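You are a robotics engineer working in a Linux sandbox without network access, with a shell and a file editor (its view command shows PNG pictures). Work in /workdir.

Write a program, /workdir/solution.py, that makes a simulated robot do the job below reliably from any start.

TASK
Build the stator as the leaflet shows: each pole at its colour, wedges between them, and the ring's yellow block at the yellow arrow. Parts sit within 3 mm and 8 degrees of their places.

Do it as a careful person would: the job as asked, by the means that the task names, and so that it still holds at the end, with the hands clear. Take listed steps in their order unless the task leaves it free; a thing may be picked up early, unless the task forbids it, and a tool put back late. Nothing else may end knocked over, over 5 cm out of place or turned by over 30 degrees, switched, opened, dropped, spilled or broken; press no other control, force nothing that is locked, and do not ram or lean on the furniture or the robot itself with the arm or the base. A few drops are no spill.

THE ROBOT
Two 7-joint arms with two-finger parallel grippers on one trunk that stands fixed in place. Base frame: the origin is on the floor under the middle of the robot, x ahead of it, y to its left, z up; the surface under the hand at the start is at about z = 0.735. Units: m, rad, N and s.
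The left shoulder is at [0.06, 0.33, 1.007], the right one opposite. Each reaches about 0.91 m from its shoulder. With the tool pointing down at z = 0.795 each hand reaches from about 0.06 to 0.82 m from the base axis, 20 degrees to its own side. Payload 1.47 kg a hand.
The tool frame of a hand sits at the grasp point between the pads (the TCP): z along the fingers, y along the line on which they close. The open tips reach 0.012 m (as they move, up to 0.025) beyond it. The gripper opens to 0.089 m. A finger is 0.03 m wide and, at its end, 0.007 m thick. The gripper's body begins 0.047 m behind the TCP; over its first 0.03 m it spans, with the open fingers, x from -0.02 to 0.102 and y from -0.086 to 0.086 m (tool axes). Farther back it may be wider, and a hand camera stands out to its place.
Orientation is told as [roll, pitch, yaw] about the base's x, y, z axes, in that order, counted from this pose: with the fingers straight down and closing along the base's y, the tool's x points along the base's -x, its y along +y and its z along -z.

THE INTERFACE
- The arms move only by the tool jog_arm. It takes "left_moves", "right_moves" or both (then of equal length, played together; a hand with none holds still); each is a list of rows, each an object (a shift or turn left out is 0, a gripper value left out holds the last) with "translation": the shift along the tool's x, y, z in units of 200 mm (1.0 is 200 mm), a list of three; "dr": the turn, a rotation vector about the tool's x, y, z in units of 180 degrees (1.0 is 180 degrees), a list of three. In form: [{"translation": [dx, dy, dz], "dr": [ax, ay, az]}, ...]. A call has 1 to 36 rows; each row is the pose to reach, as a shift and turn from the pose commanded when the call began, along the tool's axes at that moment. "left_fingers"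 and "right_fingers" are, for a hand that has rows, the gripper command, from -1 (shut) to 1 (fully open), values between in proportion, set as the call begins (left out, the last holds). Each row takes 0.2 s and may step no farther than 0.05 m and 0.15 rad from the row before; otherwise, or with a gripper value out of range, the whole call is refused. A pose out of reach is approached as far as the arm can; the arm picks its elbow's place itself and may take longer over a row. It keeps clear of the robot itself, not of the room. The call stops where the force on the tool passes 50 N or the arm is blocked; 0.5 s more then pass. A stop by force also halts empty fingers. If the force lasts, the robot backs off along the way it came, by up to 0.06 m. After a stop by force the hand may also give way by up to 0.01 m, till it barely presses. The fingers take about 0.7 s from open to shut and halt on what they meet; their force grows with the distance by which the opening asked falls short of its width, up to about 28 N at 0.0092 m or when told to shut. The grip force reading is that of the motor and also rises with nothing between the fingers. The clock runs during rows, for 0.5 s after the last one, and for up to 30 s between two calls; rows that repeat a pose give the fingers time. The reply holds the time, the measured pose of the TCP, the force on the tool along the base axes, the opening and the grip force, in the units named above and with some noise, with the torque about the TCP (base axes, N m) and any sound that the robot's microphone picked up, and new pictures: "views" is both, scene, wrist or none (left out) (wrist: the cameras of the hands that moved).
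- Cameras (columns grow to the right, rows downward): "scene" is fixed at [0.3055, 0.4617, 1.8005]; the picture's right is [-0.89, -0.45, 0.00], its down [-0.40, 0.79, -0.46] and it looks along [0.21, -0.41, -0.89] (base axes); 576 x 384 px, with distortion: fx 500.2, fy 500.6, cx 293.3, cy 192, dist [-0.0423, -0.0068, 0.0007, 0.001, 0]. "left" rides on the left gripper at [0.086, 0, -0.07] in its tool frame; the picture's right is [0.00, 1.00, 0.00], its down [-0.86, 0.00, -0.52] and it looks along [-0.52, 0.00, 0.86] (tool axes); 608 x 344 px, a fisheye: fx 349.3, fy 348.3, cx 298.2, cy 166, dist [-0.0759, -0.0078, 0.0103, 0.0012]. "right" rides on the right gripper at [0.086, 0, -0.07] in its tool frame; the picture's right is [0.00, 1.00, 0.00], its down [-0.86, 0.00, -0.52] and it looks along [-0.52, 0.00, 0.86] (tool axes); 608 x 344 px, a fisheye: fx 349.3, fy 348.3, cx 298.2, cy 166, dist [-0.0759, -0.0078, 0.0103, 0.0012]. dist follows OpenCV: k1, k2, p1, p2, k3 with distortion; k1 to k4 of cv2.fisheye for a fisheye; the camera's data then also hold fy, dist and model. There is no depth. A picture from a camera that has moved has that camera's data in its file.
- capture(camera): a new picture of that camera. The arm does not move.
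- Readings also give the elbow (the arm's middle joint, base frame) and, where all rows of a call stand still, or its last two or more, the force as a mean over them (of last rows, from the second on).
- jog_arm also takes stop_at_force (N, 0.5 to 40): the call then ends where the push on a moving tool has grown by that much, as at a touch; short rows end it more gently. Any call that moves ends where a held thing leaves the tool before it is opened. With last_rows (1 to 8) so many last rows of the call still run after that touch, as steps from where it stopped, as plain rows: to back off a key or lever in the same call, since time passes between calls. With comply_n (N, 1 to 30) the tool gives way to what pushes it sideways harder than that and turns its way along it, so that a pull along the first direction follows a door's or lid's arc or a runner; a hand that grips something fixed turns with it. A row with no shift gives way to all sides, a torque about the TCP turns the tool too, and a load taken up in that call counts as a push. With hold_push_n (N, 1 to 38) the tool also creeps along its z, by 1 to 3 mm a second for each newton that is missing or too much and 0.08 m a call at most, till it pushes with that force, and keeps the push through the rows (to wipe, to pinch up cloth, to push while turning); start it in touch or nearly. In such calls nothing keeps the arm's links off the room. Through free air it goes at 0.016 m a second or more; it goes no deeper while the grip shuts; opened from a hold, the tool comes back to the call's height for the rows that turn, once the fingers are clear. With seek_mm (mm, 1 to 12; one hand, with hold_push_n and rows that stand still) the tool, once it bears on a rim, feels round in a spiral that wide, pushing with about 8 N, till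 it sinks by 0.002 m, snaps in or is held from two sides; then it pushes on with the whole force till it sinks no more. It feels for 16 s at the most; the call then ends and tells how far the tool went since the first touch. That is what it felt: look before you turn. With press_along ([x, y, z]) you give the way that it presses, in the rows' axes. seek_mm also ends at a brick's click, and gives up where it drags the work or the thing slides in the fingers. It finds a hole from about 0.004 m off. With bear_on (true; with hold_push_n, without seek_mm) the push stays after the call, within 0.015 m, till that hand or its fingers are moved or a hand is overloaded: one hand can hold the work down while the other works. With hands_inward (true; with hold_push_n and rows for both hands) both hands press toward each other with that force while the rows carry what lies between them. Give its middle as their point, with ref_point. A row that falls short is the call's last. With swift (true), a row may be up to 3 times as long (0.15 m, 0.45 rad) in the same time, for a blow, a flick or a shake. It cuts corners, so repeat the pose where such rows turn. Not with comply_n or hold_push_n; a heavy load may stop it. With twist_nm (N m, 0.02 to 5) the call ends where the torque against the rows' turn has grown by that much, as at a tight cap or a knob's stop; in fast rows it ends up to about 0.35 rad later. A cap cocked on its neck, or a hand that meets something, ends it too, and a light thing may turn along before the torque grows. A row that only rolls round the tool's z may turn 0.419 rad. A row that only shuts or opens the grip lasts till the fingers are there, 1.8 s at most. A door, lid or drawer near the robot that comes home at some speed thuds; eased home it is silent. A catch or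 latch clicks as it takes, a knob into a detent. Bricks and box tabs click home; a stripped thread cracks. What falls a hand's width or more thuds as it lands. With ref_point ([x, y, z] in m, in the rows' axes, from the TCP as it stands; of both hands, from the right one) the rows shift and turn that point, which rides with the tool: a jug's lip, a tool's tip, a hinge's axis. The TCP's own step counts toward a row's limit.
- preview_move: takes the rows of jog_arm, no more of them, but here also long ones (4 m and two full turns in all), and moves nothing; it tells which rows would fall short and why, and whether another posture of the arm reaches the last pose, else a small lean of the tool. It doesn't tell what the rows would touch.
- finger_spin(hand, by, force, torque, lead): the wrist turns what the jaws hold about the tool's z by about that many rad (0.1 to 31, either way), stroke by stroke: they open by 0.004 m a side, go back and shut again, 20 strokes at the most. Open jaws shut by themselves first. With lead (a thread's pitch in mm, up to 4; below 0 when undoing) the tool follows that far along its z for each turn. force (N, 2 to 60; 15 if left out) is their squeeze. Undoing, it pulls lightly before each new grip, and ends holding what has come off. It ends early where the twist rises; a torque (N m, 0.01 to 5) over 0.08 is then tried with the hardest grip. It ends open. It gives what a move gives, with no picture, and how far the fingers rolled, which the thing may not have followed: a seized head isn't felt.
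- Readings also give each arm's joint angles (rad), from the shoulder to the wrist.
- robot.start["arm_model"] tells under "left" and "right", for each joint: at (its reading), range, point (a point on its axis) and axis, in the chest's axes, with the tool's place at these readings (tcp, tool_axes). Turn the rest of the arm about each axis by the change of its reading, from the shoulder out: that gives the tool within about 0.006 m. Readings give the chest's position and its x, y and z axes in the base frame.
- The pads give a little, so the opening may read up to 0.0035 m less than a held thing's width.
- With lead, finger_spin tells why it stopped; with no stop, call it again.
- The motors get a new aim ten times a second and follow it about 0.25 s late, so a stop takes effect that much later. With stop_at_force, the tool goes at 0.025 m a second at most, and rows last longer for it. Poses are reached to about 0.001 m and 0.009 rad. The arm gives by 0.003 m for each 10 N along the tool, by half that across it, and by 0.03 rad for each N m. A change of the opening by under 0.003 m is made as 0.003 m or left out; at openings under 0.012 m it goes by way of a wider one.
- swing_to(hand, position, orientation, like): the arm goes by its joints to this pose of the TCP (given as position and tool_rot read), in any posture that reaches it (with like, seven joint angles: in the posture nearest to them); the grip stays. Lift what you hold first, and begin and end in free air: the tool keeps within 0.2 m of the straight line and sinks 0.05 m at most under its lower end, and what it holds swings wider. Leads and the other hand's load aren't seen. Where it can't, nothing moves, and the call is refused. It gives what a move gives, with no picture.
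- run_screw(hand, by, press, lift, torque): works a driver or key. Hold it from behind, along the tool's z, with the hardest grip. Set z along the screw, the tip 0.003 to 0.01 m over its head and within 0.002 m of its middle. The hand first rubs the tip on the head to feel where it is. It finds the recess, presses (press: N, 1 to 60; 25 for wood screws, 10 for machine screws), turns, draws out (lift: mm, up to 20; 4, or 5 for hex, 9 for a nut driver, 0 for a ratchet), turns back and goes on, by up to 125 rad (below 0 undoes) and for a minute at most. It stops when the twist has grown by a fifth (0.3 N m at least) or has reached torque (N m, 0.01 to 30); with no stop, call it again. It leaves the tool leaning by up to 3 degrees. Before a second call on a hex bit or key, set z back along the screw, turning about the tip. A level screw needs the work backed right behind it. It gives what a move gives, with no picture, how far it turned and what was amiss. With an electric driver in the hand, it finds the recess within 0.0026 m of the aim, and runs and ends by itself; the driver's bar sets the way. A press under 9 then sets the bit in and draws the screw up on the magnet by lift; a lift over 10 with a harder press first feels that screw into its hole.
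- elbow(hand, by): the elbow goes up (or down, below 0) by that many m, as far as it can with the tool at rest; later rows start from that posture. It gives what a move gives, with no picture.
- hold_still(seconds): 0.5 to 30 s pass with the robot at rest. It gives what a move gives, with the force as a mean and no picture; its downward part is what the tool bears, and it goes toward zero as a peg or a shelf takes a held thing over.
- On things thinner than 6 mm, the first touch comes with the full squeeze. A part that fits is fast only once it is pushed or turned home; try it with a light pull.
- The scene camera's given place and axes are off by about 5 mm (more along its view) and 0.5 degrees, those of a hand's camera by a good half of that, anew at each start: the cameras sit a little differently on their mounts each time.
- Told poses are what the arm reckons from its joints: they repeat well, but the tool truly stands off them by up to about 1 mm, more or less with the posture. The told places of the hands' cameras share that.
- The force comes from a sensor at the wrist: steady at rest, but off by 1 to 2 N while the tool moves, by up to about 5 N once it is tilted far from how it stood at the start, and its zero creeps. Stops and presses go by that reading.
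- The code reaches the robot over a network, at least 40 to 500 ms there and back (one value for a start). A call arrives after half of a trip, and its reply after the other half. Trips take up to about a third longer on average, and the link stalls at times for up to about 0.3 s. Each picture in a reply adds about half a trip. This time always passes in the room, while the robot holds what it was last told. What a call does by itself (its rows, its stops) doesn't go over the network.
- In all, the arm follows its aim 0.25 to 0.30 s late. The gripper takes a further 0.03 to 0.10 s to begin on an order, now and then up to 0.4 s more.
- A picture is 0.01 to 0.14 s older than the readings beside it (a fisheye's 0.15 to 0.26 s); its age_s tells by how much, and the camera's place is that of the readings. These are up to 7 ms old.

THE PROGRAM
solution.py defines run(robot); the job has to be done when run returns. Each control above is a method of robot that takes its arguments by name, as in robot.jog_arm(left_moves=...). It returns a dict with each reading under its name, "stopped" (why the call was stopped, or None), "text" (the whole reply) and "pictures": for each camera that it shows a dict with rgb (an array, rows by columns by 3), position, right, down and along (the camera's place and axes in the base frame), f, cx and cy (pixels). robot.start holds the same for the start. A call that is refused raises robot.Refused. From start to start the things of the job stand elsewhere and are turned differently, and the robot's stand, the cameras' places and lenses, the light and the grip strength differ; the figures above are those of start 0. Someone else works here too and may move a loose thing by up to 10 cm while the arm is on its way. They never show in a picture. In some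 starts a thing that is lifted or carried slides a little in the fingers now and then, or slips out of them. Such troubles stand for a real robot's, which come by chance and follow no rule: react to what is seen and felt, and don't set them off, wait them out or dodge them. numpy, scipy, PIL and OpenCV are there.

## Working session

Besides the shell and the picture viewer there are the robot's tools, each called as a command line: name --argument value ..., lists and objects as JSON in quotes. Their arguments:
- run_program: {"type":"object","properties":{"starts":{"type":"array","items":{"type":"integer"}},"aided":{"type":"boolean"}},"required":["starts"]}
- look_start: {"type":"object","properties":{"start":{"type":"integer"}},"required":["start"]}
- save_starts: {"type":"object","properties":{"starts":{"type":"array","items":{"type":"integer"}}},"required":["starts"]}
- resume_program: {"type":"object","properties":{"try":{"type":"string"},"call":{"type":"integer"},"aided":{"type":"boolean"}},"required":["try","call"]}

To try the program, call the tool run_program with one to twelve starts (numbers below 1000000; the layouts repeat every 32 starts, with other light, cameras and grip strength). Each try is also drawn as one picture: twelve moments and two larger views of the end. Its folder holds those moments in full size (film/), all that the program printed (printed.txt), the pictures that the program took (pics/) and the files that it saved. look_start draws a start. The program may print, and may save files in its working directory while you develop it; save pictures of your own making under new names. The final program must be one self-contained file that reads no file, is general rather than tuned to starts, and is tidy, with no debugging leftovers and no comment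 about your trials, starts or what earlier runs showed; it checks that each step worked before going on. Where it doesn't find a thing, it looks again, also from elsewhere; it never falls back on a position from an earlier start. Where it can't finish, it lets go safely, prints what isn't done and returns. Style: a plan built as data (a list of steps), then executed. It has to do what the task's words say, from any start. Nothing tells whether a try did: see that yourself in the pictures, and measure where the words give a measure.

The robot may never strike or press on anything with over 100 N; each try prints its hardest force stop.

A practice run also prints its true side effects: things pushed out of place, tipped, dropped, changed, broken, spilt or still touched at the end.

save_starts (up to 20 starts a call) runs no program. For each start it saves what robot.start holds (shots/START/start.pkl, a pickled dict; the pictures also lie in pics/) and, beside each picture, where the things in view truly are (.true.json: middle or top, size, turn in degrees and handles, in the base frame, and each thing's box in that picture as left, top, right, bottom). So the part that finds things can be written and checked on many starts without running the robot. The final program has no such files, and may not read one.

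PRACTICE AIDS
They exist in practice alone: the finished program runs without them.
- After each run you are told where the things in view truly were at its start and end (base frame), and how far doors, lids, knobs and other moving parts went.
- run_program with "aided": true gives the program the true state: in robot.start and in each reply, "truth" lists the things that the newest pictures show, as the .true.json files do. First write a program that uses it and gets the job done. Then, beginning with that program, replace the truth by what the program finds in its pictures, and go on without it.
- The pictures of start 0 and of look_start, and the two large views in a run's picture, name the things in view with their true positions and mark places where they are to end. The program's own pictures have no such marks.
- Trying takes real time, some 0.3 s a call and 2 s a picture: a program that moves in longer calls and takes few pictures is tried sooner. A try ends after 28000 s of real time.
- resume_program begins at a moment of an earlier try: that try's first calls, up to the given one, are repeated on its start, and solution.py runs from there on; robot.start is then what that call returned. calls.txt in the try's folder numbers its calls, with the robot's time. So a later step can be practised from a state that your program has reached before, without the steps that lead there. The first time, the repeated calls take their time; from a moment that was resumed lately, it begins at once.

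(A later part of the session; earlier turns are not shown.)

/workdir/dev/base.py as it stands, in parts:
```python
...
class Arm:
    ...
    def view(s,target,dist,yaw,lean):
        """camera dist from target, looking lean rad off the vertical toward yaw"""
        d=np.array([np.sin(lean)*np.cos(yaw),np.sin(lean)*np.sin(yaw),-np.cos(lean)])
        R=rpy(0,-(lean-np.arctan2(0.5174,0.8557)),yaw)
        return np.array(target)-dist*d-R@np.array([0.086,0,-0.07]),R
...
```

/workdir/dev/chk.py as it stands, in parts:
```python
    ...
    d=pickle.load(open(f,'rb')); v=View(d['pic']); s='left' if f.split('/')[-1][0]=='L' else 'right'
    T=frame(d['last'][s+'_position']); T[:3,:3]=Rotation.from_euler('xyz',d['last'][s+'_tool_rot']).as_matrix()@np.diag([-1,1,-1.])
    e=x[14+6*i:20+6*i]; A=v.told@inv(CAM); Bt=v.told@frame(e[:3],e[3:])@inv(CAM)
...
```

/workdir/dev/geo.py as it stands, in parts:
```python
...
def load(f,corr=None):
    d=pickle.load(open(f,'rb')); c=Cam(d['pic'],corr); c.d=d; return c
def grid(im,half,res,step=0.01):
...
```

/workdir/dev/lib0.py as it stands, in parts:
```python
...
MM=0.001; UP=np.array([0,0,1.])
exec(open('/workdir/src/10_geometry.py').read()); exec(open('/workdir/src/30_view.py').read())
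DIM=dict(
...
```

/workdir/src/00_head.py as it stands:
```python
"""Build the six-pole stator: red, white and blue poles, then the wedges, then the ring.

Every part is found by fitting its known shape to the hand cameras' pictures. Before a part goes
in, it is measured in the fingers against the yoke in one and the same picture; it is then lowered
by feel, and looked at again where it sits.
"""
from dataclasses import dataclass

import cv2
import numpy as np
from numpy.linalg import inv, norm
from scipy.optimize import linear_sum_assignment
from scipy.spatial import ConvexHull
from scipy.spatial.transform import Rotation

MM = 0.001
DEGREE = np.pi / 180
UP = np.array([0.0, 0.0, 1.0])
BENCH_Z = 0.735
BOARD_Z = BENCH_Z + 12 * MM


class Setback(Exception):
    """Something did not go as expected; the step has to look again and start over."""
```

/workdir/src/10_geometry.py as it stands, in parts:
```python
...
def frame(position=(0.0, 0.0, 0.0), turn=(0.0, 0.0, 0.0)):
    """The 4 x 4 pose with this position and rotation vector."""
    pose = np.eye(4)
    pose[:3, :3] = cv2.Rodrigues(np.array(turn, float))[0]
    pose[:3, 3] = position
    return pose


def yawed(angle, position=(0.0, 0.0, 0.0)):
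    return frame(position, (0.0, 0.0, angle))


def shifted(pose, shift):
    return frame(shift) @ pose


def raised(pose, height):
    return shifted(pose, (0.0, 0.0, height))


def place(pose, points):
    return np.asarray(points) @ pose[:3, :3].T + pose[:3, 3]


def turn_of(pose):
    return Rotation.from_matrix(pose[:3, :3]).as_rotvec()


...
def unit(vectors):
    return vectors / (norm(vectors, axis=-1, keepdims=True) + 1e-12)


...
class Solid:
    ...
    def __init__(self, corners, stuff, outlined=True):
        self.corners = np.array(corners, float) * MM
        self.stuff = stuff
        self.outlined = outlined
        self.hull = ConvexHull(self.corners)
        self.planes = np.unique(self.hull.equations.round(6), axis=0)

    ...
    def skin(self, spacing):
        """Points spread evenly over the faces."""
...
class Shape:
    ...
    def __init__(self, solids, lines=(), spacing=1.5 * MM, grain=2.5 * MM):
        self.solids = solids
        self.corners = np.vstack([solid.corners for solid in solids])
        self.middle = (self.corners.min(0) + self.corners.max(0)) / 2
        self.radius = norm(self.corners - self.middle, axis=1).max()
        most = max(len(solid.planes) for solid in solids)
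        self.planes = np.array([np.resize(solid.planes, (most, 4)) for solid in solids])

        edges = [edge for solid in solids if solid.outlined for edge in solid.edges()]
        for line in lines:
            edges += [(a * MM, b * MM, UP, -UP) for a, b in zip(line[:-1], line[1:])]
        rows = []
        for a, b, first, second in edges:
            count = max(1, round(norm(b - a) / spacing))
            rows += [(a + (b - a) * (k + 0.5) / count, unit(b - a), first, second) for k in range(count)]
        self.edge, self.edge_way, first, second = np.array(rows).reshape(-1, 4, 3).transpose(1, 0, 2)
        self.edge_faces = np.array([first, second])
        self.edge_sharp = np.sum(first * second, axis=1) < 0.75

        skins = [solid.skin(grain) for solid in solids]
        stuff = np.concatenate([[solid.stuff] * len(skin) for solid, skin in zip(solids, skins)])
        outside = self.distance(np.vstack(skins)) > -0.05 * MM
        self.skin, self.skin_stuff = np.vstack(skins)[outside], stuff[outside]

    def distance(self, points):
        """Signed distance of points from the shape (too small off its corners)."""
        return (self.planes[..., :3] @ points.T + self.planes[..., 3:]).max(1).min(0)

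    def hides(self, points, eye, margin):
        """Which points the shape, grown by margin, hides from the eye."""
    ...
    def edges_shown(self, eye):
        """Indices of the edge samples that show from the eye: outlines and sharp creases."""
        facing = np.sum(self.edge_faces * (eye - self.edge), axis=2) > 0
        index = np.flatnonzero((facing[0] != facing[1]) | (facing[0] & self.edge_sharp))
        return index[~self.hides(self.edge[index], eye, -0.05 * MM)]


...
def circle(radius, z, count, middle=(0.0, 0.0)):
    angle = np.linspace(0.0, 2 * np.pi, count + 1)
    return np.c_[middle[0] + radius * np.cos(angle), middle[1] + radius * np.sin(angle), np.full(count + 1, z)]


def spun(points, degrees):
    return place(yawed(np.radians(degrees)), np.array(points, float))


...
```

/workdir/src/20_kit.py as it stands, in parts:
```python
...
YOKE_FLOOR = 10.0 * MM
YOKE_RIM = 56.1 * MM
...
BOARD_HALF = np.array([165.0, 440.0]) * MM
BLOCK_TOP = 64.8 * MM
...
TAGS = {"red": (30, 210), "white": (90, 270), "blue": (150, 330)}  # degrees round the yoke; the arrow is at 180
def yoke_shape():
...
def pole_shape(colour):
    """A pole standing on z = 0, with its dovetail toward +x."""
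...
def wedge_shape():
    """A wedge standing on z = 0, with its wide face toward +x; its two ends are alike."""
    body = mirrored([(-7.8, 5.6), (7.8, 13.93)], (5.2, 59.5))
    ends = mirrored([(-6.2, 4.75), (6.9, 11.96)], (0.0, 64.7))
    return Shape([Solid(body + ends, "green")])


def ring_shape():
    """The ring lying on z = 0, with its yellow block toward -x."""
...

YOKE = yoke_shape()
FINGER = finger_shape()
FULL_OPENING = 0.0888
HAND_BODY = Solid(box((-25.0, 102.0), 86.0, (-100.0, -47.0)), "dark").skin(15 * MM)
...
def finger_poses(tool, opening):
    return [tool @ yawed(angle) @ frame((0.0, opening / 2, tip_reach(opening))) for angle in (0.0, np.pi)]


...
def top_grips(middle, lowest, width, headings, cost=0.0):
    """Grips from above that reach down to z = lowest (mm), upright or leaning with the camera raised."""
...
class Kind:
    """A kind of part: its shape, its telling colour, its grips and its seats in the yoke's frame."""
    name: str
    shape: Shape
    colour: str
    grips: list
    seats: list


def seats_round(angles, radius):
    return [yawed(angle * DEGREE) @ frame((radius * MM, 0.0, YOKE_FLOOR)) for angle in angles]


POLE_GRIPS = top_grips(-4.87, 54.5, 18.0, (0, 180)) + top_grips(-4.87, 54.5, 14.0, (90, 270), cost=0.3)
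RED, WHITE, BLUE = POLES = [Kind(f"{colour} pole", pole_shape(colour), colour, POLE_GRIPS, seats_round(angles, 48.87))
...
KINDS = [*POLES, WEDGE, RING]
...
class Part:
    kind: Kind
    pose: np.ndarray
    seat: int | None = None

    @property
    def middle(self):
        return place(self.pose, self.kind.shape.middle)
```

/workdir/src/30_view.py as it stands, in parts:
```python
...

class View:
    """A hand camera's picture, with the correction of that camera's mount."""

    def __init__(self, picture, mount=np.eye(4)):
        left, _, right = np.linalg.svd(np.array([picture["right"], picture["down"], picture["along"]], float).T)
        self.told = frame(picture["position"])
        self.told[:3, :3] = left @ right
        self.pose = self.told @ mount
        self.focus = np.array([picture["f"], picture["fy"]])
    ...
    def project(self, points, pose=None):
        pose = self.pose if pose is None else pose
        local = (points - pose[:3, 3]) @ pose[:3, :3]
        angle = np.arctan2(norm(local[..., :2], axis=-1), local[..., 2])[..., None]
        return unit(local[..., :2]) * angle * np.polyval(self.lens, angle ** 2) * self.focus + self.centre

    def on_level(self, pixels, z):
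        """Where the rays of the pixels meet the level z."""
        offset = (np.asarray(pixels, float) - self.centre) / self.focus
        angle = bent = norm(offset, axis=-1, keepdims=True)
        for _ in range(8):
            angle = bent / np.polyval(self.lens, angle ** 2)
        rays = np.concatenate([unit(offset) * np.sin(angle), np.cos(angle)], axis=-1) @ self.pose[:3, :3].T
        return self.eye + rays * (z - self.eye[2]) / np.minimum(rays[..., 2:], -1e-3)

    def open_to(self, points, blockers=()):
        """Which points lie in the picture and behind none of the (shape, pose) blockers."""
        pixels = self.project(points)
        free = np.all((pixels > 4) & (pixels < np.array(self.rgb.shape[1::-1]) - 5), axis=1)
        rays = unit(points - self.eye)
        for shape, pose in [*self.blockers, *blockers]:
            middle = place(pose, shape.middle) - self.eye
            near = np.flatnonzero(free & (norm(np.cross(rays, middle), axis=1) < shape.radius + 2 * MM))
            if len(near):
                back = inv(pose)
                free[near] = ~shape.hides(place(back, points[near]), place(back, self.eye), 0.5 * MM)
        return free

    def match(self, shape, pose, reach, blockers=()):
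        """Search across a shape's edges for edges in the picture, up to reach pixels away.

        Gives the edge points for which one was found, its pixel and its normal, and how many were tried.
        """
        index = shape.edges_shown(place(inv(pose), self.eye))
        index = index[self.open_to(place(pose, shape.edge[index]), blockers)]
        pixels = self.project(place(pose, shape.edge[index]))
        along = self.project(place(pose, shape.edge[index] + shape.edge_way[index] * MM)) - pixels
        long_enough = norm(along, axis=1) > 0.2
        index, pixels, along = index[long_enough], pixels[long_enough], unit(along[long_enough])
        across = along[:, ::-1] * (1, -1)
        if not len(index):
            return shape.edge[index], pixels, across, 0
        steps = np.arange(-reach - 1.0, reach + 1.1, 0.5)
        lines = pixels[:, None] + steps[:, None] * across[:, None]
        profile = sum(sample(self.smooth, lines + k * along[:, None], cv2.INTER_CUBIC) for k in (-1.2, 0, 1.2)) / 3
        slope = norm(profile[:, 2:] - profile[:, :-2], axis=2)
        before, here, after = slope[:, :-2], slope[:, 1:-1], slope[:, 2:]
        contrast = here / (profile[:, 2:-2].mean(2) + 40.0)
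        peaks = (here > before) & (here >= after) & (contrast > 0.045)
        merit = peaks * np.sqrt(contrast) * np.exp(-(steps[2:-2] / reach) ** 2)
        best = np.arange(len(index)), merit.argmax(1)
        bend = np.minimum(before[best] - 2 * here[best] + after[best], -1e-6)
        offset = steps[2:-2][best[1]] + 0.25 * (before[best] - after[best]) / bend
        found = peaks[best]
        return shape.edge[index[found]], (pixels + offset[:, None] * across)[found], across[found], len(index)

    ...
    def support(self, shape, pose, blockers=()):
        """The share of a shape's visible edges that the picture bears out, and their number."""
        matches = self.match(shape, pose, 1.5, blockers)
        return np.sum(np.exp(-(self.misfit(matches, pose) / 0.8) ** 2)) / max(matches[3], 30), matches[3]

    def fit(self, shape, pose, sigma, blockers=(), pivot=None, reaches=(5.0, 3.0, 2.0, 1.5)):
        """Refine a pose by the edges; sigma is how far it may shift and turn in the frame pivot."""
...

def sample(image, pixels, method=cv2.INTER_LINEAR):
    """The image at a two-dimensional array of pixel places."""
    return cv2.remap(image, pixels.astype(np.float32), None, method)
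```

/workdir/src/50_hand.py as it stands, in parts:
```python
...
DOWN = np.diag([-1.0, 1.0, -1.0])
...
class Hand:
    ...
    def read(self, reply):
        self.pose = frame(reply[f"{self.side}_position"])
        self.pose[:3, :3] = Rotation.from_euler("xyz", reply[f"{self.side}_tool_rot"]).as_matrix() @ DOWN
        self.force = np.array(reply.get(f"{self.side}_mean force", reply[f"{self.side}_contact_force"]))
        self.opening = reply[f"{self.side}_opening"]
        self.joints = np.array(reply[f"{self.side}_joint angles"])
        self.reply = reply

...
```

View /workdir/view/a.png

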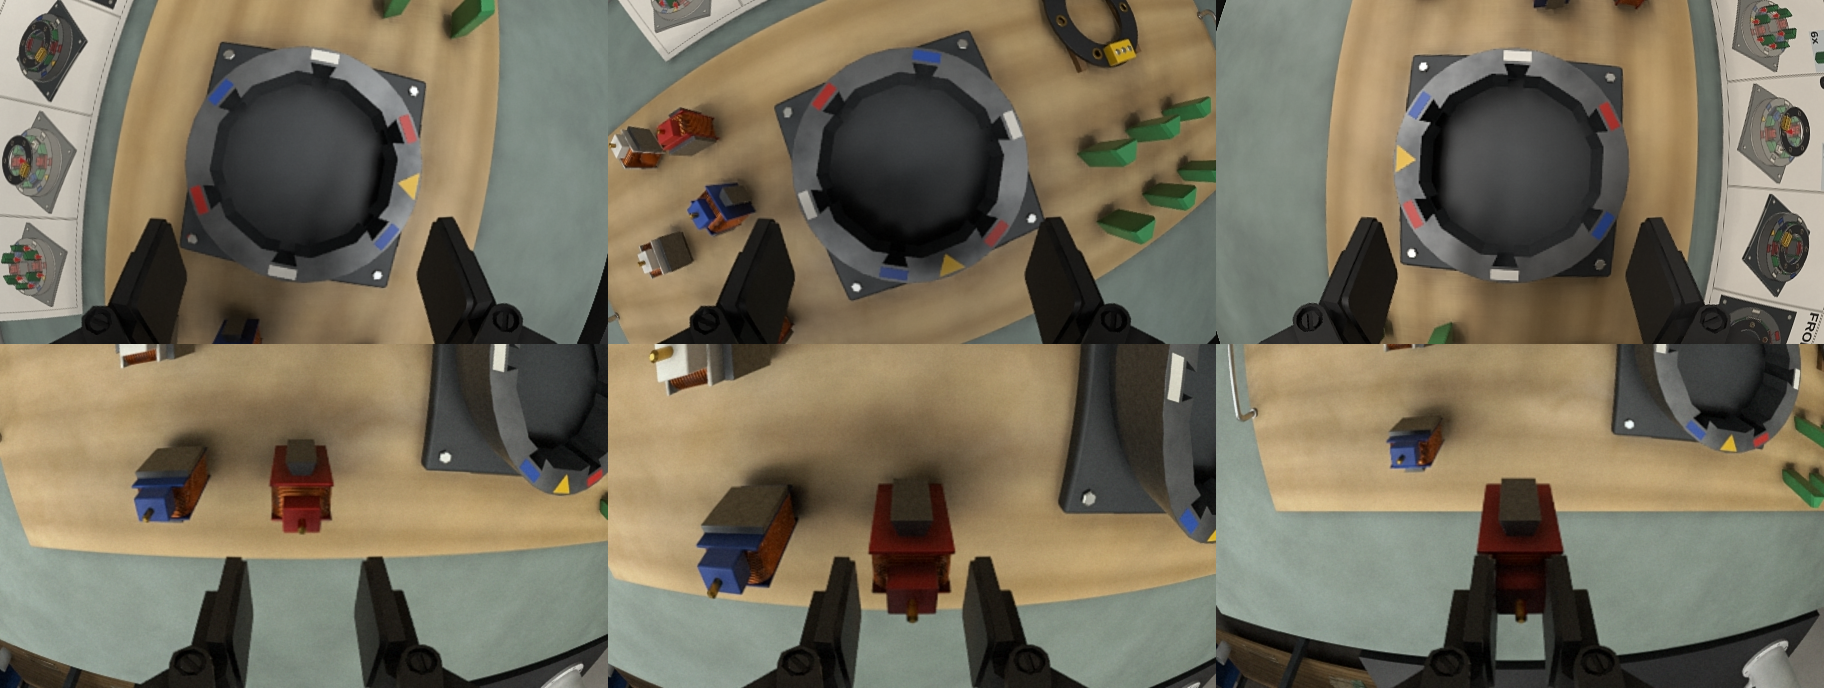

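```bash
cd /workdir; cat > dev/load.py <<'P'
import glob,pickle,time
for f in sorted(glob.glob('/workdir/src/*.py')): exec(compile(open(f).read(),f,'exec'))
def truth_parts(truth):
    parts=[];yoke=None
    for t in truth:
        n=t['name']
        if 'yoke' in n: yoke=yawed(np.radians(t['yaw']+90),(t['centre'][0],t['centre'][1],BOARD_Z)); continue
        k=[k for k in KINDS if (k.name.split()[0] in n and 'pole' in n and 'pole' in k.name) or (k.name==n.split()[-1])]
        if k:
            parts.append(Part(k[0],yawed(np.radians(t['yaw']+90),(t['centre'][0],t['centre'][1],t['foot_top_z'][0]))))
    return yoke,parts
def overlay(v,items,sc=2,gm=0.8):
    im=cv2.resize((255*(v.rgb/255).clip(0,1)**gm).astype(np.uint8),None,fx=sc,fy=sc,interpolation=cv2.INTER_CUBIC)
    for k,(sh,T) in enumerate(items):
        i=sh.edges_shown(place(inv(T),v.eye)); P=place(T,sh.edge[i]); P=P[v.open_to(P,items[:k]+items[k+1:])]
        for u in v.project(P): cv2.circle(im,tuple(np.round(((u+.5)*sc-.5)*16).astype(int)),10,(0,255,255),-1,cv2.LINE_AA,4)
    return im[:,:,::-1]
def reply_pose(d,side):
    p=frame(d[side+'_position']); p[:3,:3]=Rotation.from_euler('xyz',d[side+'_tool_rot']).as_matrix()@DOWN; return p
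P
cat > dev/col.py <<'P'
exec(open('/workdir/dev/load.py').read())
import matplotlib; matplotlib.use('Agg'); import matplotlib.pyplot as plt
data={}
for f in sorted(glob.glob('runs/007_start*/*_*.pkl')):
    d=pickle.load(open(f,'rb')); side=f[:-4].split('_')[-1]
    v=View(d['pictures'][side]); v.blockers=[(FINGER,p) for p in finger_poses(reply_pose(d,side),0.0888)]
    yoke,parts=truth_parts(d['truth'])
    if yoke is None: continue
    if 'high' in f: continue
    g=np.array([(x,y,0) for x in np.linspace(-.15,.15,20) for y in np.linspace(-.4,.4,50) if abs(y)>.12]); g=place(yoke,g); g=g[v.open_to(g)]
    wood=np.median(sample(v.rgb,v.project(g)[None])[0],0)
    print(f,wood, (wood/wood[1]).round(2))
    items=[(YOKE,yoke)]+[(p.kind.shape,p.pose) for p in parts]
    def add(k,P):
        if len(P): data.setdefault(k,[]).append((sample(v.smooth,v.project(P)[None])[0]+4)/(wood+4))
    add('wood',g[::5])
    for k,(sh,T) in enumerate(items):
        oth=items[:k]+items[k+1:]
        T=v.fit(sh,T,np.r_[.004,.004,.004,.005,.005,.02],oth,reaches=(7,5,3,2,1.5))
        if v.support(sh,T,oth)[0]<0.4: continue
        i=np.flatnonzero(~sh.hides(sh.skin,place(inv(T),v.eye),-0.05*MM)); i=i[v.open_to(place(T,sh.skin[i]),oth)]
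        if k==0:
            for c,a in TAGS.items():
                P=np.vstack([place(T,spun([(71,y,56.3) for y in (-5,0,5)],x)*MM) for x in a]); add('tag'+c,P[v.open_to(P)])
            P=place(T,np.array([(-70,0,56.3)])*MM); add('tagyellow',P[v.open_to(P)])
            add('yoke',place(T,sh.skin[i])[::10]); continue
        for s in set(sh.skin_stuff): add(s,place(T,sh.skin[i[sh.skin_stuff[i]==s]])[::4])
fig,ax=plt.subplots(4,8,figsize=(20,10))
for j,(k,a) in enumerate(data.items()):
    a=np.log(np.vstack(a)); s=1 if len(a)>2000 else 5
    A=ax[2*(j//8),j%8]; A.scatter(a[:,0]-a[:,1],a[:,2]-a[:,1],s=s,alpha=.2); A.set_xlim(-1.5,1.8); A.set_ylim(-1,1.8); A.set_title(k); A.grid()
    A=ax[2*(j//8)+1,j%8]; A.scatter(a[:,0]-a[:,1],a.mean(1),s=s,alpha=.2); A.set_xlim(-1.5,1.8); A.set_ylim(-3,1); A.grid()
plt.tight_layout(); plt.savefig('view/a.png',dpi=90)
pickle.dump(data,open('dev/col.pkl','wb'))
P
python3 dev/col.py | grep mid
```

```text
Traceback (most recent call last):
  File "/workdir/dev/col.py", line 2, in <module>
    import matplotlib; matplotlib.use('Agg'); import matplotlib.pyplot as plt
    ^^^^^^^^^^^^^^^^^
ModuleNotFoundError: No module named 'matplotlib'
```

View /workdir/view/a.png

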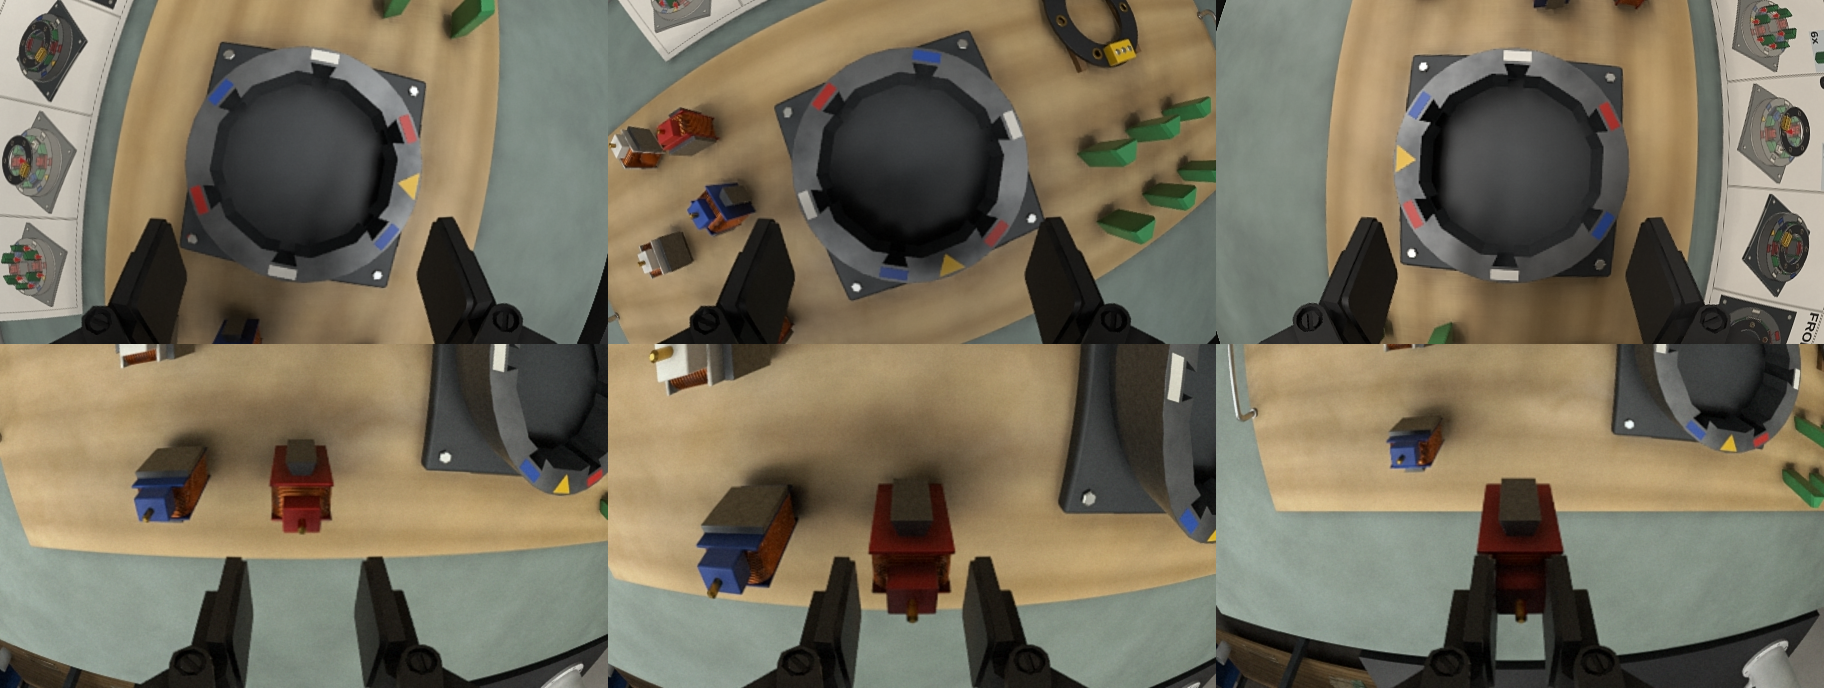

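```bash
cd /workdir; python3 - <<'P'
s=open('dev/col.py').read()
s=s.replace("import matplotlib; matplotlib.use('Agg'); import matplotlib.pyplot as plt\n","")
s=s[:s.index('fig,ax')]+"pickle.dump(data,open('dev/col.pkl','wb'))\n"
open('dev/col.py','w').write(s)
P
python3 dev/col.py | grep mid
cat > dev/colp.py <<'P'
import pickle,numpy as np,cv2
data=pickle.load(open('dev/col.pkl','rb'))
def plot(x,y,xr,yr,t):
    h=np.histogram2d(y,x,bins=(110,110),range=(yr,xr))[0][::-1]
    im=255-(255*(h/h.max())**0.35).astype(np.uint8); im=cv2.cvtColor(cv2.resize(im,None,fx=2,fy=2,interpolation=0),8)
    for g in np.arange(-4,4,.5):
        c=(0,0,255) if g==0 else (255,200,200)
        u=int((g-xr[0])/(xr[1]-xr[0])*220); im[::3,u:u+1]=c if 0<=u<220 else im[::3,u:u+1]
        u=int(220-(g-yr[0])/(yr[1]-yr[0])*220)
        if 0<=u<220: im[u,::3]=c
    cv2.putText(im,t,(3,14),0,.5,(0,128,0),1); im[-1]=0; im[:,-1]=0
    return im
T=[]
for k,a in data.items():
    a=np.log(np.vstack(a).clip(1e-3))
    T.append(np.vstack([plot(a[:,0]-a[:,1],a[:,2]-a[:,1],(-1.5,1.8),(-1.3,2),k),plot(a[:,0]-a[:,1],a.mean(1),(-1.5,1.8),(-3,1),k)]))
while len(T)%8:T.append(T[0]*0)
cv2.imwrite('view/a.png',np.vstack([np.hstack(T[i:i+8]) for i in range(0,len(T),8)]))
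P
python3 dev/colp.py
```

```text
runs/007_start1/mid_left.pkl [161.34375 136.47656  98.62402] [1.18 1.   0.72]
runs/007_start1/mid_right.pkl [171.21484 142.9253  101.98828] [1.2  1.   0.71]
runs/007_start10/mid_left.pkl [153.17676 129.36621  97.35254] [1.18 1.   0.75]
runs/007_start10/mid_right.pkl [145.39111 116.625    81.9043 ] [1.25 1.   0.7 ]
runs/007_start13/mid_left.pkl [154.9375  129.82422  89.25   ] [1.19 1.   0.69]
runs/007_start13/mid_right.pkl [148.9336   121.921875  84.      ] [1.22 1.   0.69]
runs/007_start16/mid_left.pkl [154.875   123.5625   85.15625] [1.25 1.   0.69]
runs/007_start16/mid_right.pkl [173.56396 138.7749   99.88281] [1.25 1.   0.72]
runs/007_start2/mid_left.pkl [150.7627  120.9375   79.78125] [1.25 1.   0.66]
runs/007_start2/mid_right.pkl [150.43213  121.53027   80.078125] [1.24 1.   0.66]
runs/007_start3/mid_left.pkl [145.4414  119.69092  81.1875 ] [1.22 1.   0.68]
runs/007_start3/mid_right.pkl [121.51758  97.80664  67.90625] [1.24 1.   0.69]
runs/007_start4/mid_left.pkl [172.34375 140.625   100.74512] [1.23 1.   0.72]
runs/007_start5/mid_left.pkl [164.88281  133.40625   91.859375] [1.24 1.   0.69]
runs/007_start5/mid_right.pkl [140.8711  117.0625   84.83057] [1.2  1.   0.72]
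runs/007_start6/mid_left.pkl [148.99805 125.23047  88.9375 ] [1.19 1.   0.71]
runs/007_start7/mid_left.pkl [159.84375 136.10938  96.87988] [1.17 1.   0.71]
runs/007_start7/mid_right.pkl [141.45703 115.875    80.86328] [1.22 1.   0.7 ]
```

View /workdir/view/a.png

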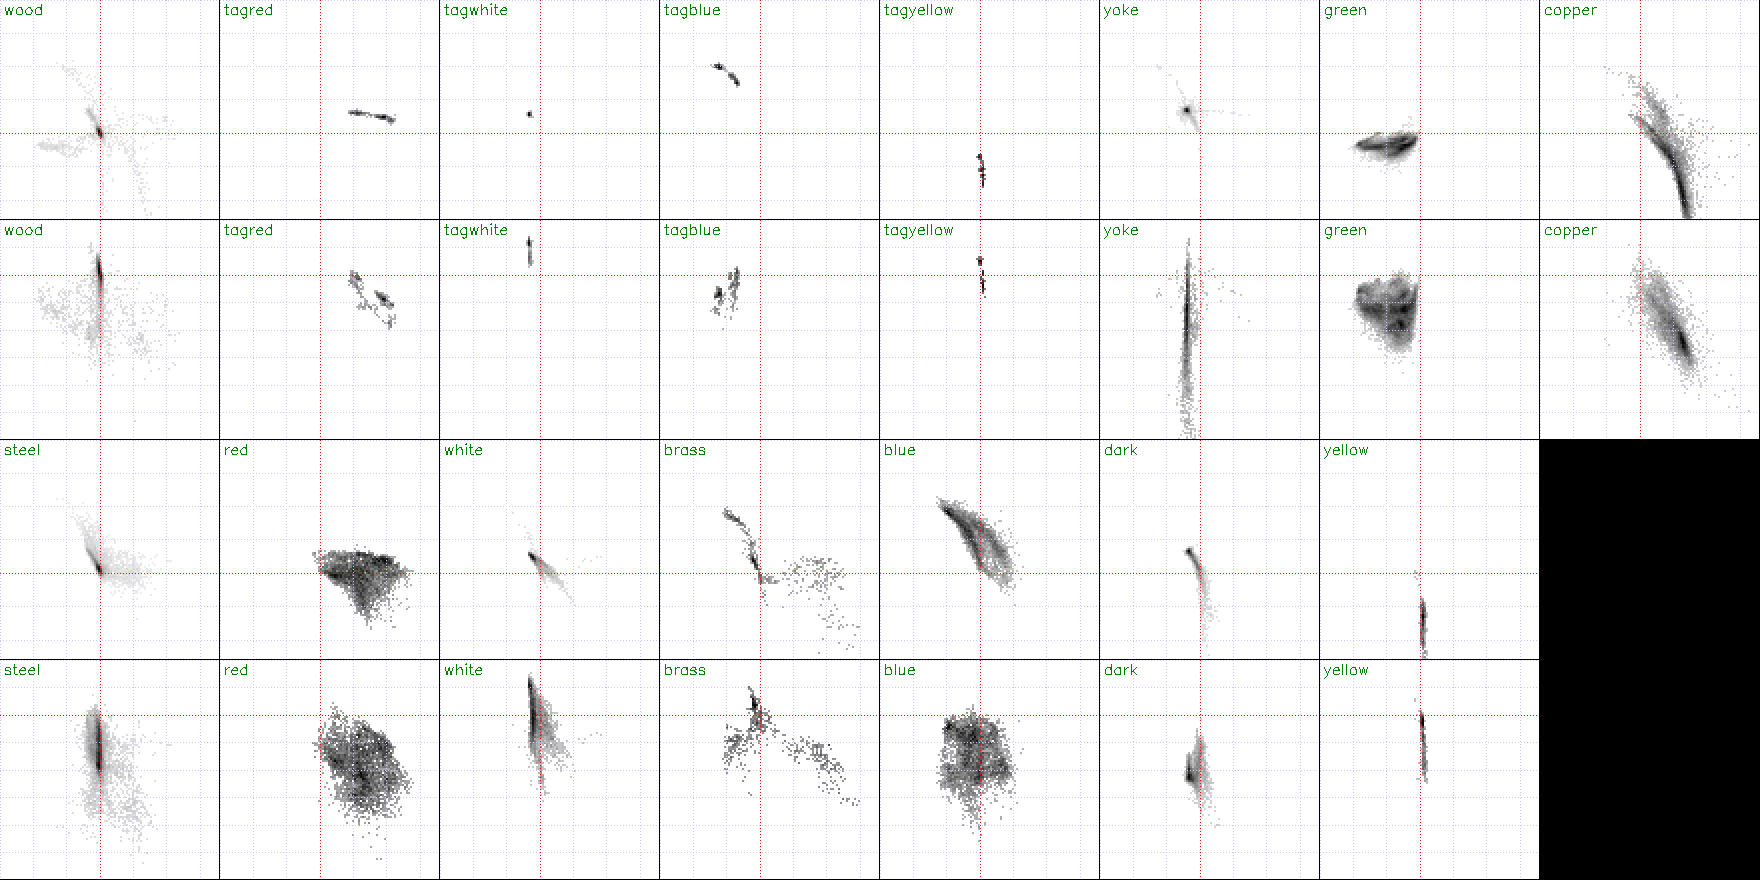

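```bash
cd /workdir; python3 - <<'P'
s=open('src/30_view.py').read()
a=s.index('class View:'); b=s.index('    @property\n    def eye')
s=s[:a]+'''CLASSES = ["red", "copper", "blue", "green", "yellow", "white", "grey", "shade", "wood", "unknown"]
LOOKS = {  # how well each class of pixel, in the order above, suits a stuff
    "red": [1.0, 0.3, -1.0, -1.0, -1.0, -1.0, -0.5, -0.5, -1.0, 0.0],
    "blue": [-1.0, -0.3, 1.0, -1.0, -1.0, -1.0, 0.0, -0.2, -1.0, 0.0],
    "white": [-1.0, -0.3, -1.0, -1.0, -1.0, 1.0, 0.3, 0.0, -0.4, 0.0],
    "green": [-1.0, -1.0, -1.0, 1.0, -1.0, -1.0, -0.7, -0.5, -1.0, 0.0],
    "yellow": [-1.0, 0.0, -1.0, -1.0, 1.0, 0.0, -0.5, -0.3, -0.5, 0.0],
    "copper": [0.3, 1.0, -0.3, -1.0, 0.3, -0.5, -0.3, 0.0, -1.0, 0.0],
    "steel": [-0.5, -0.5, -0.5, -1.0, -1.0, 0.2, 0.7, 0.3, -0.7, 0.0],
    "brass": [0.0, 0.3, 0.0, 0.0, 0.3, 0.0, 0.0, 0.0, 0.0, 0.0],
    "dark": [-1.0, -0.3, -0.5, -1.0, -0.3, -0.5, 0.7, 0.0, -1.0, 0.0],
}
SUITS = np.array([[0.0] * len(CLASSES), *LOOKS.values()], np.float32)


def classify(rgb):
    """Each pixel's index in CLASSES."""
    red, green, blue = np.moveaxis(np.log(rgb + 6.0), 2, 0)
    warm, cool = red - green, blue - green
    woody = (cool < -0.2) & (warm > 0.08)
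    light = green - np.percentile(green[woody] if woody.any() else green, 60)
    tests = [(warm > 0.42) & (cool > -0.5), warm > 0.38, cool > 0.2, (warm < -0.1) & (cool < -0.26), cool < -0.6,
             ~woody & (light > 0.0), ~woody, light < -0.35]
    return np.select(tests, range(len(tests)), CLASSES.index("wood"))


def sample(image, pixels, method=cv2.INTER_LINEAR):
    """The image at a two-dimensional array of pixel places."""
    return cv2.remap(image, pixels.astype(np.float32), None, method)


class View:
    """A fisheye picture, its camera's pose, and the (shape, pose) pairs that block its sight."""

    def __init__(self, picture, pose, blockers):
        self.pose, self.blockers = pose, blockers
        self.focus = np.array([picture["f"], picture["fy"]])
        self.centre = np.array([picture["cx"], picture["cy"]])
        self.lens = np.r_[np.asarray(picture["dist"])[::-1], 1.0]
        self.rgb = cv2.GaussianBlur(np.asarray(picture["rgb"], np.float32), (0, 0), 0.5)
        self.classes = classify(self.rgb)
        for shape, where in blockers:
            self.classes[self.paint(shape, where) > 0] = CLASSES.index("unknown")

'''+s[b:]
s=s[:s.rindex('\n\ndef sample')]
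s=s.replace('sample(self.smooth,','sample(self.rgb,')
s=s.replace('''    def match(self''','''    def paint(self, shape, pose):
        """A picture of the shape in which each pixel holds its stuff's row in SUITS."""
        image = np.zeros(self.rgb.shape[:2], np.uint8)
        eye = place(inv(pose), self.eye)
        pixels = np.round(16 * self.project(place(pose, shape.corners))).astype(np.int32)
        pieces = zip(shape.solids, np.split(pixels, np.cumsum([len(solid.corners) for solid in shape.solids])))
        for solid, corners in sorted(pieces, key=lambda piece: -norm(piece[0].middle - eye)):
            cv2.fillConvexPoly(image, cv2.convexHull(corners), 1 + list(LOOKS).index(solid.stuff), shift=4)
        return image

    def likeness(self, shape, pose, blockers=()):
        """How well the picture's colours suit the shape, from -1 to 1."""
        painted = self.paint(shape, pose)
        shown = (painted > 0) & (self.classes != CLASSES.index("unknown"))
        rows, columns = np.nonzero(shown)
        distance = norm(place(pose, shape.middle) - self.eye)
        free = self.open_to(self.eye + distance * self.rays(np.c_[columns, rows]), blockers)
        return SUITS[painted[shown], self.classes[shown]][free].sum() / max(free.sum(), 100)

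    def match(self''')
a=s.index('    def on_level'); b=s.index('    def open_to')
s=s[:a]+'''    def rays(self, pixels):
        offset = (np.asarray(pixels, float) - self.centre) / self.focus
        angle = bent = norm(offset, axis=-1, keepdims=True)
        for _ in range(5):
            angle = bent / np.polyval(self.lens, angle ** 2)
        return np.concatenate([unit(offset) * np.sin(angle), np.cos(angle)], axis=-1) @ self.pose[:3, :3].T

    def on_level(self, pixels, z):
        """Where the rays of the pixels meet the level z."""
        rays = self.rays(pixels)
        return self.eye + rays * (z - self.eye[2]) / np.minimum(rays[..., 2:], -1e-3)

'''+s[b:]
open('src/30_view.py','w').write(s)
s=open('src/10_geometry.py').read()
s=s.replace('''        self.stuff = stuff
''','''        self.middle = self.corners.mean(0)
        self.stuff = stuff
''')
a=s.index('        skins = [solid'); b=s.index('    def distance')
s=s[:a]+'''        self.skin = np.vstack([self.corners, *(solid.skin(grain) for solid in solids)])

'''+s[b:]
open('src/10_geometry.py','w').write(s)
P
cat > src/40_find.py <<'P'
# ---------------------------------------------------------------- finding

STANDING = np.array([4 * MM, 4 * MM, 0.7 * MM, 0.005, 0.005, 0.2])  # how freely a pose may shift and turn in a fit
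FREE = np.array([4 * MM, 4 * MM, 4 * MM, 0.15, 0.15, 0.15])
YOKE_PLAY = np.array([1.5 * MM, 1.5 * MM, 1.5 * MM, 0.004, 0.004, 0.01])
WIDE = (8.0, 5.0, 3.0, 2.0, 1.5)  # search reaches in pixels, for a fit from a rough guess


def blobs(mask, least):
    """The pixels (column, row) of each connected patch of the mask, the largest first."""
    count, labels, stats, _ = cv2.connectedComponentsWithStats(mask.astype(np.uint8))
    order = sorted(range(1, count), key=lambda label: -stats[label, cv2.CC_STAT_AREA])
    return [np.argwhere(labels == label)[:, ::-1] for label in order if stats[label, cv2.CC_STAT_AREA] >= least]


def find_yoke(view, blockers=()):
    """The yoke's pose, guessed from pairs of its coloured marks and borne out by its edges, or None."""
    marks = [(CLASSES.index(colour), spun((radius * MM, 0.0, YOKE_RIM), angle)) for colour, radius, angle in
             [("yellow", 70.0, 180), *((colour, 71.0, angle) for colour in ("red", "blue") for angle in TAGS[colour])]]
    seen = [(mark, view.on_level(blob.mean(0), BOARD_Z + YOKE_RIM))
            for index, mark in marks for blob in blobs(view.classes == index, 8)[:25]]
    guesses = []
    for (mark, spot), (other_mark, other_spot) in combinations(seen, 2):
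        drawn, found = other_mark - mark, other_spot - spot
        if norm(drawn) > 0.06 and abs(norm(found) / norm(drawn) - 1) < 0.08:
            pose = yawed(np.arctan2(found[1], found[0]) - np.arctan2(drawn[1], drawn[0]))
            pose[:3, 3] = (spot + other_spot) / 2 - place(pose, (mark + other_mark) / 2)
            guesses.append((sum(norm(place(pose, mark) - spot) < 8 * MM for mark, spot in seen), pose))
    for count, pose in sorted(guesses, key=lambda guess: -guess[0])[:4]:
        pose = view.fit(YOKE, pose, FREE * (2, 2, 2, 0.05, 0.05, 1), blockers, reaches=WIDE)
        if count >= 4 and view.support(YOKE, pose, blockers) > 0.4:
            return pose
    return None


def merit(view, kind, pose, blockers):
    """How sure it is, from edges and colours, that such a part is at this pose."""
    return view.support(kind.shape, pose, blockers) * np.clip(view.likeness(kind.shape, pose, blockers) / 0.5, 0.0, 1.0)


def refine(view, kind, pose, blockers, reaches=WIDE[1:]):
    """The merit and pose of a part after a fit: as it rests, or quite freely where that is clearly better."""
    pivot = frame(place(pose, kind.shape.middle))
    pose = view.fit(kind.shape, pose, STANDING, blockers, pivot, reaches)
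    loose = view.fit(kind.shape, pose, FREE, blockers, pivot)
    held, freed = merit(view, kind, pose, blockers), merit(view, kind, loose, blockers)
    return (freed - 0.05, loose) if freed > held + 0.12 else (held, pose)


def colour_matches(view, classes, kind, rests, pixel):
    """For each way of resting and each yaw, the place near the pixel whose colours suit best: (score, pose)."""
    shape = kind.shape
    suits = SUITS[:, np.pad(classes, 400, constant_values=CLASSES.index("unknown"))]
    matches = []
    for rest, yaw in product(rests, np.radians(range(0, 360, 15))):
        pose = yawed(yaw) @ rest
        telling = place(pose, kind.telling)
        pose = shifted(pose, view.on_level(pixel, telling[2]) - telling)
        painted = view.paint(shape, pose)
        x, y, width, height = cv2.boundingRect(painted)
        if not width:
            continue
        play = min(60, round(0.02 * view.focus[0] / norm(pose[:3, 3] - view.eye)))
        painted = painted[y:y + height, x:x + width]
        around = suits[:, 400 + y - play:400 + y + height + play, 400 + x - play:400 + x + width + play]
        scores = sum(cv2.matchTemplate(around[row], (painted == row).astype(np.float32), cv2.TM_CCORR)
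                     for row in np.unique(painted[painted > 0]))
        _, score, _, best = cv2.minMaxLoc(scores)
        slide = view.on_level(pixel + best - play, telling[2]) - view.on_level(pixel, telling[2])
        matches.append((score, shifted(pose, slide)))
    return sorted(matches, key=lambda match: -match[0])


def find_parts(view, yoke, known):
    """The parts in the view that aren't among the known ones."""
    found = []
    classes = view.classes.copy()

    def explain(shape, pose):
        classes[cv2.dilate(view.paint(shape, pose), np.ones((3, 3), np.uint8)) > 0] = CLASSES.index("unknown")

    for part in known:
        explain(part.kind.shape, part.pose)
    marks = place(yoke, RIM_MARKS)
    for pixel in view.project(marks[view.open_to(marks)]):
        cv2.circle(classes, np.round(pixel).astype(int), round(2.4 / norm(yoke[:3, 3] - view.eye)), CLASSES.index("unknown"), -1)
    least = 50 * MM ** 2 * (view.focus[0] / (view.eye[2] - BOARD_Z)) ** 2
    for kind in KINDS:
        left = classes == CLASSES.index(kind.colour)
        while patches := blobs(left & (classes == CLASSES.index(kind.colour)), least):
            pixel = patches[0][norm(patches[0] - patches[0].mean(0), axis=1).argmin()]
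            spot = place(inv(yoke), view.on_level(pixel, BOARD_Z + 0.03))
            blockers = [(YOKE, yoke), *((part.kind.shape, part.pose) for part in [*known, *found])]
            best = 0.0, None
            if np.all(abs(spot[:2]) < BOARD_HALF + 0.02):
                for rests in (kind.rests[:1], kind.rests[1:]):
                    rests = [raised(rest, yoke[2, 3]) for rest in rests]
                    guesses = [pose for _, pose in colour_matches(view, classes, kind, rests, pixel)[:6]]
                    best = max([best, *(refine(view, kind, pose, blockers) for pose in guesses)], key=lambda fit: fit[0])
                    if best[0] > 0.55:
                        break
            if DEBUG: print(kind.name,pixel,len(patches[0]),round(best[0],2))
            if best[0] > 0.35:
                found.append(Part(kind, best[1]))
                explain(kind.shape, best[1])
                left[pixel[1], pixel[0]] = False
            else:
                left[patches[0][:, 1], patches[0][:, 0]] = False
    return found
DEBUG=0
P
python3 - <<'P'
s=open('/workdir/src/00_head.py').read()
s=s.replace("from dataclasses import dataclass\n","from dataclasses import dataclass\nfrom itertools import combinations, product\n")
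open('/workdir/src/00_head.py','w').write(s)
s=open('/workdir/src/30_view.py').read()
s=s.replace('''that the picture bears out, and their number."""''','''that the picture bears out."""''').replace("max(matches[3], 30), matches[3]","max(matches[3], 30)")
open('/workdir/src/30_view.py','w').write(s)
s=open('/workdir/src/20_kit.py').read()
s=s.replace('''    """A kind of part: its shape, its telling colour, its grips and its seats in the yoke's frame."""
    name: str
    shape: Shape
    colour: str
    grips: list
    seats: list
''','''    """A kind of part: its shape, its colour, its grips, its seats in the yoke and its ways to rest on z = 0."""
    name: str
    shape: Shape
    colour: str
    grips: list
    seats: list
    rests: list

    @property
    def telling(self):
        """The middle of the topmost piece that has the part's colour."""
        return max((solid.middle for solid in self.shape.solids if solid.stuff == self.colour), key=lambda at: at[2])


def lying(shape, turns):
    """The shape set down on z = 0 after each of these turns (degrees about its z, then about y)."""
    poses = [frame(turn=(0.0, tip * DEGREE, 0.0)) @ yawed(roll * DEGREE) for roll, tip in turns]
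    return [raised(pose, -place(pose, shape.corners)[:, 2].min()) for pose in poses]
''')
a=s.index('POLE_GRIPS ='); b=s.index('KINDS =')
s=s[:a]+'''def pole_kind(colour):
    shape = pole_shape(colour)
    grips = top_grips(-4.87, 54.5, 18.0, (0, 180)) + top_grips(-4.87, 54.5, 14.0, (90, 270), cost=0.3)
    rests = lying(shape, [(0, 0), *((roll, 90) for roll in (0, 44, 90, 180, 270, 316))])
    return Kind(f"{colour} pole", shape, colour, grips, seats_round(TAGS[colour], 48.87), rests)


def wedge_kind():
    shape = wedge_shape()
    rests = lying(shape, [(0, 0), *((roll, 90) for roll in (0, 118.1, 180))])
    return Kind("wedge", shape, "green", top_grips(0.0, 51.0, 15.6, (90, 270)), seats_round(range(0, 360, 60), 49.3), rests)


def ring_kind():
    shape = ring_shape()
    rests = [raised(np.eye(4), 10 * MM), *lying(shape, [(0, 0), (0, 180 - 9.3)])]
    return Kind("ring", shape, "yellow", top_grips(-44.0, 6.5, 17.6, (90, 270)), [raised(np.eye(4), YOKE_FLOOR + BLOCK_TOP)], rests)


RED, WHITE, BLUE = POLES = [pole_kind(colour) for colour in TAGS]
WEDGE, RING = wedge_kind(), ring_kind()
'''+s[b:]
s=s.replace("YOKE = yoke_shape()\n","YOKE = yoke_shape()\nRIM_MARKS = circle(69.0, YOKE_RIM / MM, 90) * MM\n")
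open('/workdir/src/20_kit.py','w').write(s)
P
cat >> dev/load.py <<'P'
def told(picture):
    left,_,right=np.linalg.svd(np.array([picture["right"], picture["down"], picture["along"]], float).T)
    T=frame(picture['position']); T[:3,:3]=left@right; return T
def load_view(f,camera=None):
    d=pickle.load(open(f,'rb')); side=f[:-4].split('_')[-1]; tool=reply_pose(d,side); pic=d['pictures'][side]
    return View(pic,told(pic) if camera is None else tool@camera,[(FINGER,p) for p in finger_poses(tool,d[side+'_opening'])]),tool,d
PAL=np.array([(0,0,255),(0,110,230),(255,60,0),(0,200,0),(0,255,255),(255,255,255),(90,90,90),(50,80,100),(130,180,210),(0,0,0)],np.uint8)
P
cat > dev/t1.py <<'P'
exec(open('/workdir/dev/load.py').read())
ims=[]
for f in ['runs/007_start1/mid_left.pkl','runs/007_start3/mid_right.pkl','runs/007_start10/high_left.pkl','runs/007_start16/cal1_left.pkl','runs/007_start7/cal0_right.pkl','runs/007_start2/mid_left.pkl']:
    v,tool,d=load_view(f); ims.append(PAL[v.classes])
cv2.imwrite('view/a.png',np.vstack([np.hstack(ims[:3]),np.hstack(ims[3:])]))
for f in sorted(glob.glob('runs/007_start*/*_*.pkl')):
    v,tool,d=load_view(f); y,_=truth_parts(d['truth']); t=time.time(); p=find_yoke(v)
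    if p is None or y is None or norm(p[:3,3]-y[:3,3])>0.008 or v.support(YOKE,p)<.6: print(f,None if p is None or y is None else (((p-y)[:3,3]/MM).round(1),turn_of(p).round(3),round(v.support(YOKE,p),2)),round(time.time()-t,2))
P
python3 dev/t1.py
```

```text
runs/007_start13/high_left.pkl (array([ 2.9, -2.4,  7.6]), array([-0.001, -0.002, -0.003]), np.float64(0.76)) 0.07
runs/007_start13/mid_left.pkl (array([ 2.2, -2.5,  7.4]), array([-0.004, -0.005, -0.002]), np.float64(0.82)) 0.07
runs/007_start2/high_left.pkl None 0.14
runs/007_start4/high_right.pkl None 0.07
runs/007_start6/high_right.pkl None 0.06
```

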